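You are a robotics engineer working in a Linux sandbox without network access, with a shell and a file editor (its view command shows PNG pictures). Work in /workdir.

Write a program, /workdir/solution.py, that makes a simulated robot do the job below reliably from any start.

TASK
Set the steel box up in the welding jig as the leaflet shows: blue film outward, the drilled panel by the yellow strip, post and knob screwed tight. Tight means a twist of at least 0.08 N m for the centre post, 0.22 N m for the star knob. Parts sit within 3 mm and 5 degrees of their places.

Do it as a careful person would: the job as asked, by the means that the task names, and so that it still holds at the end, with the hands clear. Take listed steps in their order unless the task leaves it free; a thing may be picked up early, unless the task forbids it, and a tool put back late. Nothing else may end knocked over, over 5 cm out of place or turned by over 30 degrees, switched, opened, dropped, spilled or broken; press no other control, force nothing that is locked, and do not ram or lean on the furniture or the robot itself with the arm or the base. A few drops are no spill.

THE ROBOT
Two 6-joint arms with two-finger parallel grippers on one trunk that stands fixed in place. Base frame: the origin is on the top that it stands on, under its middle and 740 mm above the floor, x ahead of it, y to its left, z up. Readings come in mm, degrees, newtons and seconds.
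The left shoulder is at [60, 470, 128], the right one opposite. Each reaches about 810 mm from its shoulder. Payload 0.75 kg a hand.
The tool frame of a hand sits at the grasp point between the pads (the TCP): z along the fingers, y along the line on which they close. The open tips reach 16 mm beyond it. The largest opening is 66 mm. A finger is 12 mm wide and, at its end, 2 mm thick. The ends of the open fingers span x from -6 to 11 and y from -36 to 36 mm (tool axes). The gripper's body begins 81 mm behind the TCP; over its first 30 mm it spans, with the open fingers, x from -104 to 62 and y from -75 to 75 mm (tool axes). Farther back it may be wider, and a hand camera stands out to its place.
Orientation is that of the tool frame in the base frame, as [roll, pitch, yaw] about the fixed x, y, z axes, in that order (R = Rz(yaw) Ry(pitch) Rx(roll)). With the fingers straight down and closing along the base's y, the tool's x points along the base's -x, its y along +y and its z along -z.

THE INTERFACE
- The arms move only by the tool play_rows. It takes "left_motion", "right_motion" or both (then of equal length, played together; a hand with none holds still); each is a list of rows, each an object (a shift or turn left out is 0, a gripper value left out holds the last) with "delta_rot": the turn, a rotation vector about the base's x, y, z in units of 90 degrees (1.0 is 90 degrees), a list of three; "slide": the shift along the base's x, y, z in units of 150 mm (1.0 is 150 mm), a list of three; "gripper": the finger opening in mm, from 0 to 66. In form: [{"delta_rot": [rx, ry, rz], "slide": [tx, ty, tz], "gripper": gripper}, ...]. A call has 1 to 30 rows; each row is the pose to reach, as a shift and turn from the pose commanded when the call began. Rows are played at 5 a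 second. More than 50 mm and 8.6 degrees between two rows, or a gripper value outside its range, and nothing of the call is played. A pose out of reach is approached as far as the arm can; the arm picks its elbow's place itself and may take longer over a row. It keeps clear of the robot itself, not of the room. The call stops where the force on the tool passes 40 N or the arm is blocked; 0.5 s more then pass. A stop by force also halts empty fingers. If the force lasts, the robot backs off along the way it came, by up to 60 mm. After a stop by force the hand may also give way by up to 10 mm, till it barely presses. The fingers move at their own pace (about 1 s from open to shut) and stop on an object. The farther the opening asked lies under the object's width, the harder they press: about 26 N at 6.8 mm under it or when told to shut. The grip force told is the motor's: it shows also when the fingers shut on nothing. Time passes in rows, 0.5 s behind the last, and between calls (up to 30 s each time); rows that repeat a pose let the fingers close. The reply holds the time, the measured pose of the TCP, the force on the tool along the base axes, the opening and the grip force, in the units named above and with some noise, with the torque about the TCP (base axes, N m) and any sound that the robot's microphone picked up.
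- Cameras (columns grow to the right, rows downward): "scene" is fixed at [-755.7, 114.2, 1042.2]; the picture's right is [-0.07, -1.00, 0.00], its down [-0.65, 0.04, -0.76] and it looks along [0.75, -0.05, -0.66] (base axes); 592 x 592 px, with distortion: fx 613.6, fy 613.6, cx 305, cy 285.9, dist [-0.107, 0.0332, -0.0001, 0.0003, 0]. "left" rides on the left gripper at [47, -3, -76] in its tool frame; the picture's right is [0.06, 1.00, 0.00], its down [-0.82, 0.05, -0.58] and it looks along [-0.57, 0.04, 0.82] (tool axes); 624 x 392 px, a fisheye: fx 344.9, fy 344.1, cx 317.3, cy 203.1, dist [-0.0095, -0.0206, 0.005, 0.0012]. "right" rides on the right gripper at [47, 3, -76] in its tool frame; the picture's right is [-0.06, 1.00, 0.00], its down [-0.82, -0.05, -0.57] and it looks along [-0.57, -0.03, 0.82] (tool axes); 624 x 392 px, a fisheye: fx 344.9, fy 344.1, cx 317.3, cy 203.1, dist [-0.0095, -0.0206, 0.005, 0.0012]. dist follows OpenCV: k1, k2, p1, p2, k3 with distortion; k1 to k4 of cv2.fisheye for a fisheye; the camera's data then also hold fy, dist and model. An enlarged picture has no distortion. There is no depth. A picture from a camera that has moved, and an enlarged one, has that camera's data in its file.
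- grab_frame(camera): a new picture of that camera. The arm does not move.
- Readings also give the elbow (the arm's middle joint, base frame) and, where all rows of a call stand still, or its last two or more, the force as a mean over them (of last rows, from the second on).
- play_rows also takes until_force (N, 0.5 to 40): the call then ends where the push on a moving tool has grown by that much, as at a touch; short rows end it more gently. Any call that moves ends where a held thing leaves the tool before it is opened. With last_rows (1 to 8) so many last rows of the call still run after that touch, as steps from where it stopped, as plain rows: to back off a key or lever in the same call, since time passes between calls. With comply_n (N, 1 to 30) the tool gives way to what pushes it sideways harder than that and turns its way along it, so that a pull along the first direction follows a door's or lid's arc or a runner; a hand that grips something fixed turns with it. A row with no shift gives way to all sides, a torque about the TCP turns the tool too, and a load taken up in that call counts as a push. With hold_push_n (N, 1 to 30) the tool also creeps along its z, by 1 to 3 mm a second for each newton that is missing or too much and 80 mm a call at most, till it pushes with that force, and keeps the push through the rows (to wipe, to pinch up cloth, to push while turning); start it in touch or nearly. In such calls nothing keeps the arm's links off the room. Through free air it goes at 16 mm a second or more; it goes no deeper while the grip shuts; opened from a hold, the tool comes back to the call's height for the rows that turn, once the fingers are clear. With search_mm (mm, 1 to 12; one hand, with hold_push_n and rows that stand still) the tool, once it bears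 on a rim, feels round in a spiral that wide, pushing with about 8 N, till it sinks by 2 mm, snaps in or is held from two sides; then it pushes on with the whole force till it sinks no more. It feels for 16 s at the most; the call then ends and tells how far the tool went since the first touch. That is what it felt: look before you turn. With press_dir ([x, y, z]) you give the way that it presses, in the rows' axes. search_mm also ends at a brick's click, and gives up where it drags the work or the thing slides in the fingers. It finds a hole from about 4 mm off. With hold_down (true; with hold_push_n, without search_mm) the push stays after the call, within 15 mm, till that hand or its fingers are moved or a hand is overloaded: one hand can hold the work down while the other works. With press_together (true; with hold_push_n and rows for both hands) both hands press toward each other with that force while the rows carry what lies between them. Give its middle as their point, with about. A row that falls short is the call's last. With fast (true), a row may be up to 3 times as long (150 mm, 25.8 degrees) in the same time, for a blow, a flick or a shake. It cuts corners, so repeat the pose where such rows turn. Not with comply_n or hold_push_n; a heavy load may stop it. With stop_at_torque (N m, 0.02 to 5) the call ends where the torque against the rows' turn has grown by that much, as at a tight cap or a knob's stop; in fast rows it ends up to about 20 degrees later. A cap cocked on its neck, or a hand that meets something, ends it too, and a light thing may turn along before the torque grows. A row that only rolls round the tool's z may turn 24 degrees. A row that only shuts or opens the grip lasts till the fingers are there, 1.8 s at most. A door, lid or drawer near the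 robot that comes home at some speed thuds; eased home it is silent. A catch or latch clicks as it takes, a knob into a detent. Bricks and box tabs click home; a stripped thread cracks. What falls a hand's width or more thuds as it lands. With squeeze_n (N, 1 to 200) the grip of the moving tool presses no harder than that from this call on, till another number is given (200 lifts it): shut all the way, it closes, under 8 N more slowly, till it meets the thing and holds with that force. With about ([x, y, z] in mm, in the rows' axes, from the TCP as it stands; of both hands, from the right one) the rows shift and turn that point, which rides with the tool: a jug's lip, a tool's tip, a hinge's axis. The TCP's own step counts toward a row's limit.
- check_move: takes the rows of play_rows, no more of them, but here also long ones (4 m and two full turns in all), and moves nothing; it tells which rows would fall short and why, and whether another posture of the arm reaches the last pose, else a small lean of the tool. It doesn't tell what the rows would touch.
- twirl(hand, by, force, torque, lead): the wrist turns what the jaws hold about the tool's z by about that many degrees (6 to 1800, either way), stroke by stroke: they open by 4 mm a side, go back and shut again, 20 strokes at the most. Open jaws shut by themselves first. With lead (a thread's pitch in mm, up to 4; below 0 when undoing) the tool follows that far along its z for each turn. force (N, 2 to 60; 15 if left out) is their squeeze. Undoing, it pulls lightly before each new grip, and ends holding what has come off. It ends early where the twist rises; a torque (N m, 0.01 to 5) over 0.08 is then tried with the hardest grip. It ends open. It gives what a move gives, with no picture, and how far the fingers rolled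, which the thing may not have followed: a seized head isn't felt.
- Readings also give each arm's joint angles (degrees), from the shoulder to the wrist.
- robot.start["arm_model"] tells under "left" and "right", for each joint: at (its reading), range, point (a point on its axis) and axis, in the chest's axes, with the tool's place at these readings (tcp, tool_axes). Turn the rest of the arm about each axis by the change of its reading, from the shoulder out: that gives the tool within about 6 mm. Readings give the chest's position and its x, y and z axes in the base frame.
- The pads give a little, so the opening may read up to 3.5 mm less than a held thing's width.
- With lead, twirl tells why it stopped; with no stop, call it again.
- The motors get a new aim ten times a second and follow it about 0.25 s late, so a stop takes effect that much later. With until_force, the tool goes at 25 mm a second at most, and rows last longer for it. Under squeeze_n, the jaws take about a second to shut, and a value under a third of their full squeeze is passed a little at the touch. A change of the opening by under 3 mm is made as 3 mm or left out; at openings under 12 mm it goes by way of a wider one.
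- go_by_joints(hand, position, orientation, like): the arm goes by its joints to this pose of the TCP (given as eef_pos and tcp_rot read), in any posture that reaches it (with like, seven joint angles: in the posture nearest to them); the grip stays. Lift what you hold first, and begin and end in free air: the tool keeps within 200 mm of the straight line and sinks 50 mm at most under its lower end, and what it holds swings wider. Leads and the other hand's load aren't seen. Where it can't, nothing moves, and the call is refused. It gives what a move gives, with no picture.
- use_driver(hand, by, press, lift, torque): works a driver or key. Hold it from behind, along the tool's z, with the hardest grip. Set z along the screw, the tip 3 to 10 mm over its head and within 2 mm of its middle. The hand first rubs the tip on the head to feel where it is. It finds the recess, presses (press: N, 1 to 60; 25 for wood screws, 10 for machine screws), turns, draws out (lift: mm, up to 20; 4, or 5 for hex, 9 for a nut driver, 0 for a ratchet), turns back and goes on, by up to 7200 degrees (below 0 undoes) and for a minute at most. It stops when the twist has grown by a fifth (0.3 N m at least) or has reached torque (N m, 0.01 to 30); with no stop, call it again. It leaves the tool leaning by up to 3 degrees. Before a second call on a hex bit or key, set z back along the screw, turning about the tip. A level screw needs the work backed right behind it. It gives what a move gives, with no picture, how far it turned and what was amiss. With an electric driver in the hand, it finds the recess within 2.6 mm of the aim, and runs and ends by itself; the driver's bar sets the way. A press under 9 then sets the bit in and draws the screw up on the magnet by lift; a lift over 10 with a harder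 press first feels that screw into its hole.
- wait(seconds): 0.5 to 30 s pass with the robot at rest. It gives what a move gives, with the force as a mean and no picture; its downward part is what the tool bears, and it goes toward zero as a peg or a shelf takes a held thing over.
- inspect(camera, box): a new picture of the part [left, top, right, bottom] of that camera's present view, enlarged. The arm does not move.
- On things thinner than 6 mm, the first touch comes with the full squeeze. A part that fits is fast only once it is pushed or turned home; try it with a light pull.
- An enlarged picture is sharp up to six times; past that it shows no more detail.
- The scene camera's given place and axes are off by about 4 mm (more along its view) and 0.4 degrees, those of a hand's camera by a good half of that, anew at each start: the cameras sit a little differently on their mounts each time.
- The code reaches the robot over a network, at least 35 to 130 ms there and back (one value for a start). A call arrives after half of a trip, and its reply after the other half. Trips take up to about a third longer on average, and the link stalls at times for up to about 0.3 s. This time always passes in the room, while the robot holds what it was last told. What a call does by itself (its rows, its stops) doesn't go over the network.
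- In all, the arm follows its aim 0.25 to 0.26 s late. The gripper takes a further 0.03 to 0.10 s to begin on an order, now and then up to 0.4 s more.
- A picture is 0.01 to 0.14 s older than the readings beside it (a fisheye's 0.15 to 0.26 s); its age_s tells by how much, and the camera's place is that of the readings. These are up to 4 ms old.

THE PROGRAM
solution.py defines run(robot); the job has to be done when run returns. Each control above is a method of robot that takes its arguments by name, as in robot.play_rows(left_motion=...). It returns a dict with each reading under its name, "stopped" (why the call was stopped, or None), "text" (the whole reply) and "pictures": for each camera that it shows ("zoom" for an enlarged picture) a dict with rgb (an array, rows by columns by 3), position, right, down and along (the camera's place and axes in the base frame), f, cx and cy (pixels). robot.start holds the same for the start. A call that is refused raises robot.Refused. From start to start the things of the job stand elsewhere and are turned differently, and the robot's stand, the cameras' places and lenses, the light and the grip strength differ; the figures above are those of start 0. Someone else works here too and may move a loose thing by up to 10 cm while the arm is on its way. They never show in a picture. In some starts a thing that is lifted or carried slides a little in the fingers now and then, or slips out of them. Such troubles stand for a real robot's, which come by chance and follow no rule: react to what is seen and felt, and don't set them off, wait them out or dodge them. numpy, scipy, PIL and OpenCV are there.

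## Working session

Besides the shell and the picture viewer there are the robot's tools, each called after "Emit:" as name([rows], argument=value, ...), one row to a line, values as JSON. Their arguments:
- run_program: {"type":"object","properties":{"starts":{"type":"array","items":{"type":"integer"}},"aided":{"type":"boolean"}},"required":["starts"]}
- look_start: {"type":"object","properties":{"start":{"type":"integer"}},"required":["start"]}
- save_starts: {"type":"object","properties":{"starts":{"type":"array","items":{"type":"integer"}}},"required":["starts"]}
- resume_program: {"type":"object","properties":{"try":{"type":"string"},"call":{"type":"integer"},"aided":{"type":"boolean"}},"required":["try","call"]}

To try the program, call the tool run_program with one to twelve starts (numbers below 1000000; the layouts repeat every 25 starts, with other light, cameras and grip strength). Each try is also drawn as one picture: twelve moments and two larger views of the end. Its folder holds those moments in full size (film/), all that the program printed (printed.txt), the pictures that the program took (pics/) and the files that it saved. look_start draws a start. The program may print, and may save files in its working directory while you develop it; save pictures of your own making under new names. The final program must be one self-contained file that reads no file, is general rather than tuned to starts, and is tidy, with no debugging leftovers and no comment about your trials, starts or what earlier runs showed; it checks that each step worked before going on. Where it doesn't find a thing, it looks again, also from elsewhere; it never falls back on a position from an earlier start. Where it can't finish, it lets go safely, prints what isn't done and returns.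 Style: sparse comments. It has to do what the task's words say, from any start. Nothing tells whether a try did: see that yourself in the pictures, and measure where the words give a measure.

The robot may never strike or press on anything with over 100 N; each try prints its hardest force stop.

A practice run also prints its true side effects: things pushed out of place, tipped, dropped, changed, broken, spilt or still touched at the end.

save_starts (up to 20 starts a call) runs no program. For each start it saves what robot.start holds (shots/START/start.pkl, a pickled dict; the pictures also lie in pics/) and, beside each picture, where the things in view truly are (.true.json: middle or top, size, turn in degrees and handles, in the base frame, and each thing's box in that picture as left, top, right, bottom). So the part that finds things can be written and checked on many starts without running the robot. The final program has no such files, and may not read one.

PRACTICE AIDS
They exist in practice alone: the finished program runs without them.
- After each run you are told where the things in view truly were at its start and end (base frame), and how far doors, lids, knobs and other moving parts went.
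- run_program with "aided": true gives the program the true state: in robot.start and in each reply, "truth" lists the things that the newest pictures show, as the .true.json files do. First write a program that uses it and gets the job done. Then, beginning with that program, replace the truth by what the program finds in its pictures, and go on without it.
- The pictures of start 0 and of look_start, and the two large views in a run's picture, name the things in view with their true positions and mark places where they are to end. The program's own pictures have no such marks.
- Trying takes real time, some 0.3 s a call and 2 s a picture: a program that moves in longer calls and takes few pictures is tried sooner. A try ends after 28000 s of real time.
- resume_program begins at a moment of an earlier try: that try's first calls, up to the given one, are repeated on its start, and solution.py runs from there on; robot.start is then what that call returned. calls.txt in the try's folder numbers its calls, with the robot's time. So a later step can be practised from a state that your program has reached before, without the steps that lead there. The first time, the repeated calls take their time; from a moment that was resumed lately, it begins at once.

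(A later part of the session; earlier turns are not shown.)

Emit:
run_program(starts=[0,1,4], aided=true)

```text
start 0: the program ran to its end; ended at 209 s after 253 calls; force stops 0; side effects: none; picture: runs/007_start0/film.png
truly, at the start (base frame, mm): slotted block middle [422.0, 146.0, 14.0], turned -1.0 degrees; drilled side panel middle [454.0, 492.0, 45.0], turned -62.0 degrees; slotted block middle [344.0, 56.0, 14.0], turned -148.0 degrees; short side panel middle [413.0, 470.0, 45.0], turned -62.0 degrees; slotted block middle [92.0, 115.0, 14.0], turned 55.0 degrees; long side panel middle [495.0, 513.0, 45.0], turned -62.0 degrees; slotted block middle [214.0, 63.0, 14.0], turned -154.0 degrees; short side panel middle [373.0, 449.0, 45.0], turned -62.0 degrees; purge ring middle [659.0, 492.0, 7.0], turned 42.0 degrees; top cover middle [153.0, -81.0, 15.0], turned -31.0 degrees; thrust washer middle [778.0, 344.0, 5.0], turned 162.0 degrees; centre post middle [584.0, 421.0, 70.0], turned -106.0 degrees; star knob middle [528.0, 199.0, 12.0], turned 160.0 degrees; panel rack middle [434.0, 481.0, 14.0], turned -152.0 degrees; peg board middle [563.0, 349.0, 12.0], turned -106.0 degrees; leaflet middle [601.0, 101.0, 133.0], turned -137.0 degrees
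truly, at the end (base frame, mm): slotted block middle [422.0, 146.0, 14.0], turned -1.0 degrees; drilled side panel middle [454.0, 492.0, 45.0], turned -62.0 degrees; slotted block middle [344.0, 56.0, 14.0], turned -148.0 degrees; short side panel middle [413.0, 470.0, 45.0], turned -62.0 degrees; slotted block middle [92.0, 115.0, 14.0], turned 55.0 degrees; long side panel middle [495.0, 513.0, 45.0], turned -62.0 degrees; slotted block middle [214.0, 63.0, 14.0], turned -154.0 degrees; short side panel middle [373.0, 449.0, 45.0], turned -62.0 degrees; purge ring middle [659.0, 492.0, 7.0], turned 42.0 degrees; top cover middle [153.0, -81.0, 15.0], turned -31.0 degrees; thrust washer middle [778.0, 344.0, 5.0], turned 162.0 degrees; centre post middle [584.0, 421.0, 70.0], turned -106.0 degrees; star knob middle [528.0, 199.0, 12.0], turned 160.0 degrees; leaflet middle [601.0, 101.0, 133.0], turned -137.0 degrees
tips 1.0 [ 1.73  5.31 -3.3 ]
jig 0 (0.94, 802, array([ 4.11,  6.68,  1.63,  0.81, -0.36, -0.79]))
jig 1 (0.96, 764, array([ 0.86,  4.91, -0.48,  0.45, -0.12, -1.67]))
jig 2 (0.95, 812, array([-0.24, -0.  , -0.02, -0.15,  0.09, -0.3 ]))
jig 3 (0.97, 966, array([ 1.46,  0.18,  1.17, -0.24,  0.76, -0.59]))
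jig 4 (0.95, 1017, array([-0.84, -3.81, -0.11, -0.51,  0.15,  0.06]))
jig 5 (0.94, 842, array([ 0.33,  0.29, -0.24, -0.06,  0.58, -0.7 ]))
jig 6 (0.97, 907, array([-1.43,  0.54, -0.27,  0.19, -0.2 ,  0.49]))
jig 7 (0.96, 987, array([-0.17,  0.52,  0.18,  0.03, -0.17,  0.27]))
jig 8 (0.97, 1055, array([ 1.07,  0.13, -0.81, -0.16,  0.04, -0.17]))
[-0.01  0.32  0.    0.01 -0.18  0.   -0.04 -0.43 -0.1  -0.02 -0.48  0.96  0.21  1.73  0.01  0.46  0.04 -3.03  0.   -0.02 -0.   -0.1   0.18 -0.    0.55 -1.2   3.27 -0.21 -0.19  0.05 -3.44 -2.55  0.41] [311.09 250.34   0.  ]
sv 15 400 None
sv 15 600 None
sv -15 620 None
sv -12 430 (0.96, 312, array([ 0.65,  0.43,  1.13, -0.34, -0.09,  0.31]))
sv -70 330 (0.94, 733, array([ 0.31, -0.36,  0.79,  0.02,  0.08,  0.05]))
sv -72 520 None
sv -95 330 (0.98, 295, array([-0.02, -4.27,  1.39, -0.23,  0.22, -0.65]))
sv -95 170 (0.96, 842, array([-0.24, -1.03, -0.19, -0.02,  0.02,  0.09]))
unseen thrust washer
centre post the arm was stopped on its way
unseen purge ring

start 1: the program ran to its end; ended at 91 s after 90 calls; force stops 0; side effects: none; picture: runs/007_start1/film.png
truly, at the start (base frame, mm): slotted block middle [187.0, 156.0, 14.0], turned 118.0 degrees; drilled side panel middle [518.0, 503.0, 45.0], turned -38.0 degrees; slotted block middle [357.0, 157.0, 14.0], turned 110.0 degrees; short side panel middle [490.0, 466.0, 45.0], turned -38.0 degrees; slotted block middle [457.0, 232.0, 14.0], turned 146.0 degrees; long side panel middle [547.0, 539.0, 45.0], turned -38.0 degrees; slotted block middle [86.0, 54.0, 14.0], turned -88.0 degrees; short side panel middle [462.0, 430.0, 45.0], turned -38.0 degrees; purge ring middle [668.0, 338.0, 7.0], turned 56.0 degrees; top cover middle [254.0,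 -26.0, 15.0], turned 135.0 degrees; thrust washer middle [707.0, 671.0, 5.0], turned 132.0 degrees; centre post middle [696.0, 479.0, 70.0], turned -139.0 degrees; star knob middle [538.0, 365.0, 15.0], turned 174.0 degrees; panel rack middle [504.0, 484.0, 14.0], turned -128.0 degrees; peg board middle [639.0, 430.0, 12.0], turned -139.0 degrees
truly, at the end (base frame, mm): slotted block middle [187.0, 156.0, 14.0], turned 118.0 degrees; drilled side panel middle [518.0, 503.0, 45.0], turned -38.0 degrees; slotted block middle [357.0, 157.0, 14.0], turned 110.0 degrees; short side panel middle [490.0, 466.0, 45.0], turned -38.0 degrees; slotted block middle [457.0, 232.0, 14.0], turned 146.0 degrees; long side panel middle [547.0, 539.0, 45.0], turned -38.0 degrees; slotted block middle [86.0, 54.0, 14.0], turned -88.0 degrees; short side panel middle [462.0, 430.0, 45.0], turned -38.0 degrees; purge ring middle [668.0, 338.0, 7.0], turned 56.0 degrees; top cover middle [220.0, -94.0, 15.0], turned 134.0 degrees; thrust washer middle [707.0, 671.0, 5.0], turned 132.0 degrees; centre post middle [696.0, 479.0, 70.0], turned -139.0 degrees; star knob middle [538.0, 365.0, 15.0], turned 174.0 degrees; leaflet middle [607.0, 71.0, 133.0], turned -118.0 degrees
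7.28,  9.05,  3.39,  1.16,  0.84,  0.22]))
jig 1 (0.95, 827, array([ 3.76,  0.36, -0.39, -0.1 , -0.53, -0.39]))
jig 2 (0.94, 901, array([-0.34,  0.22,  0.09, -0.09, -0.25,  0.6 ]))
jig 3 (0.96, 945, array([ 0.59,  1.02, -0.42,  0.04, -0.24, -0.15]))
jig 4 (0.97, 880, array([-0.52,  0.39,  0.31, -0.06,  0.4 , -0.04]))
jig 5 (0.95, 749, array([ 0.02, -0.42,  0.  , -0.18,  0.23, -0.25]))
jig 6 (0.96, 896, array([-0.03, -0.05, -0.96, -0.17, -0.17,  0.04]))
jig 7 (0.96, 902, array([ 0.36,  0.17, -1.14, -0.08, -0.28,  0.16]))
jig 8 (0.96, 899, array([-0.25, -0.06,  0.14, -0.2 , -0.02,  0.08]))
[-0.14 -0.24 -0.    0.08  0.08 -0.   -0.03  0.35  0.3   0.   -0.18 -0.46 -0.13  1.49 -0.01 -0.11  0.01  0.44  0.   -0.03  0.    0.23 -0.07 -0.    0.5   0.84  1.75  0.21 -0.13 -0.05 -5.86 11.68  0.12] [307.94 322.92   0.  ]
sv 15 400 (0.97, 170, array([ 1.07, -1.47,  1.76, -0.51, -0.61, -0.43]))
sv 15 600 None
sv -15 620 None
sv -12 430 (0.96, 194, array([ 0.93, -0.54,  0.14, -0.1 , -0.04,  0.16]))
sv -70 330 (0.95, 490, array([-0.22, -1.3 ,  1.75,  0.12,  0.1 ,  0.07]))
sv -72 520 None
sv -95 330 None
sv -95 170 (0.94, 456, array([ 0.33, -0.3 ,  1.52,  0.15, -0.2 , -0.07]))
slotted block no free way
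slotted block no free way
slotted block no free way
slotted block no free way
unseen slotted block
slotted block no free way
slotted block no free way
slotted block no free way
slotted block no free way
slotted block no free way
unseen slotted block
star knob no free way
star knob no free way
star knob no free way
unseen star knob
purge ring no free way
unseen purge ring
short side panel no free way
short side panel no free way
short side panel no free way
short side panel no free way
short side panel no free way
unseen short side panel
peg board no free way
peg board no free way
unseen peg board
centre post no free way
centre post no free way
centre post no free way
centre post no free way
unseen centre post
panel rack no free way
panel rack no free way
panel rack no free way
panel rack no free way
unseen panel rack
drilled side panel no free way
drilled side panel no free way
drilled side panel no free way
drilled side panel no free way
drilled side panel no free way
unseen drilled side panel
long side panel no free way
long side panel no free way
long side panel no free way
long side panel no free way
long side panel no free way
unseen long side panel
thrust washer no free way
thrust washer no free way
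thrust washer no free way
thrust washer no free way
unseen thrust washer

start 4: the program ran to its end; ended at 137 s after 125 calls; force stops 0; side effects: none; picture: runs/007_start4/film.png
truly, at the start (base frame, mm): slotted block middle [415.0, 94.0, 14.0], turned -9.0 degrees; drilled side panel middle [436.0, 515.0, 45.0], turned -15.0 degrees; slotted block middle [132.0, 108.0, 14.0], turned -178.0 degrees; short side panel middle [425.0, 470.0, 45.0], turned -15.0 degrees; slotted block middle [91.0, 268.0, 14.0], turned -124.0 degrees; long side panel middle [448.0, 559.0, 45.0], turned -15.0 degrees; slotted block middle [287.0, 27.0, 14.0], turned 46.0 degrees; short side panel middle [413.0, 426.0, 45.0], turned -15.0 degrees; purge ring middle [477.0, 160.0, 7.0], turned -47.0 degrees; top cover middle [239.0, -116.0, 15.0], turned 153.0 degrees; thrust washer middle [707.0, 299.0, 5.0], turned -58.0 degrees; centre post middle [624.0, 491.0, 70.0], turned -108.0 degrees; star knob middle [544.0, 265.0, 12.0], turned 148.0 degrees; panel rack middle [430.0, 492.0, 14.0], turned -105.0 degrees; leaflet middle [567.0, 30.0, 133.0], turned -136.0 degrees; peg board middle [601.0, 420.0, 12.0], turned -108.0 degrees
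truly, at the end (base frame, mm): slotted block middle [415.0, 94.0, 14.0], turned -9.0 degrees; drilled side panel middle [436.0, 515.0, 45.0], turned -15.0 degrees; slotted block middle [132.0, 108.0, 14.0], turned -178.0 degrees; short side panel middle [425.0, 470.0, 45.0], turned -15.0 degrees; slotted block middle [91.0, 268.0, 14.0], turned -124.0 degrees; long side panel middle [448.0, 559.0, 45.0], turned -15.0 degrees; slotted block middle [287.0, 27.0, 14.0], turned 46.0 degrees; short side panel middle [413.0, 426.0, 45.0], turned -15.0 degrees; purge ring middle [477.0, 160.0, 7.0], turned -47.0 degrees; top cover middle [239.0, -116.0, 15.0], turned 153.0 degrees; centre post middle [624.0, 491.0, 70.0], turned -108.0 degrees; star knob middle [544.0, 265.0, 12.0], turned 148.0 degrees; leaflet middle [583.0, 31.0, 133.0], turned -133.0 degrees
tips 1.0 [-0.53  1.27 -0.76]
jig 0 (0.91, 706, array([19.15, -9.08,  1.1 , -0.95, -2.11, -0.65]))
jig 1 (0.92, 772, array([ 3.11,  4.63, -0.75,  0.5 , -0.35, -0.84]))
jig 2 (0.92, 789, array([-0.39,  0.43,  0.04,  0.08,  0.29, -0.62]))
jig 3 (0.94, 942, array([ 0.18,  1.42, -0.12,  0.34, -0.01,  0.23]))
jig 4 (0.93, 1014, array([ 0.37, -0.2 , -0.01, -0.22,  0.  ,  0.27]))
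jig 5 (0.93, 786, array([ 0.24,  0.  , -0.1 , -0.22,  0.11, -0.12]))
jig 6 (0.93, 834, array([-0.32,  0.14, -0.26,  0.04, -0.08,  0.16]))
jig 7 (0.94, 921, array([-0.63,  0.07, -1.18, -0.08, -0.02,  0.01]))
jig 8 (0.95, 1031, array([-0.27,  0.53, -0.11, -0.02,  0.01, -0.07]))
[-0.06 -0.18 -0.   -0.01  0.15 -0.   -0.    0.02  0.06  0.01 -0.21  1.91 -0.   -0.43  0.01 -0.02 -0.   -1.21  0.   -0.04 -0.02  0.13 -0.05 -0.    0.78 -1.09  2.39 -0.16 -0.29  0.05  4.05 -2.03  0.48] [317.93 254.47   0.  ]
sv 15 400 None
sv 15 600 None
sv -15 620 None
sv -12 430 (0.93, 302, array([ 0.45, -0.85,  0.91, -0.21, -0.33, -0.13]))
sv -70 330 (0.92, 740, array([-0.22, -0.5 ,  1.12, -0.13,  0.25,  0.06]))
sv -72 520 None
sv -95 330 (0.94, 275, array([-0.09, -1.17,  1.3 , -0.07, -0.14, -0.09]))
sv -95 170 (0.93, 779, array([ 0.  , -0.23,  0.07, -0.11, -0.  , -0.01]))
purge ring no free way
purge ring no free way
star knob no free way
star knob no free way
star knob no free way
star knob no free way
unseen star knob
thrust washer no free way
thrust washer no free way
thrust washer no free way
unseen thrust washer
short side panel no free way
short side panel no free way
short side panel no free way
short side panel no free way
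short side panel no free way
short side panel no free way
unseen short side panel
peg board no free way
peg board no free way
peg board no free way
peg board no free way
peg board no free way
unseen peg board
centre post no free way
centre post no free way
centre post no free way
centre post no free way
unseen centre post
panel rack no free way
panel rack no free way
panel rack no free way
panel rack no free way
panel rack no free way
panel rack no free way
unseen panel rack
drilled side panel no free way
drilled side panel no free way
drilled side panel no free way
drilled side panel no free way
drilled side panel no free way
drilled side panel no free way
unseen drilled side panel
long side panel no free way
long side panel no free way
long side panel no free way
long side panel no free way
long side panel no free way
long side panel no free way
unseen long side panel
```

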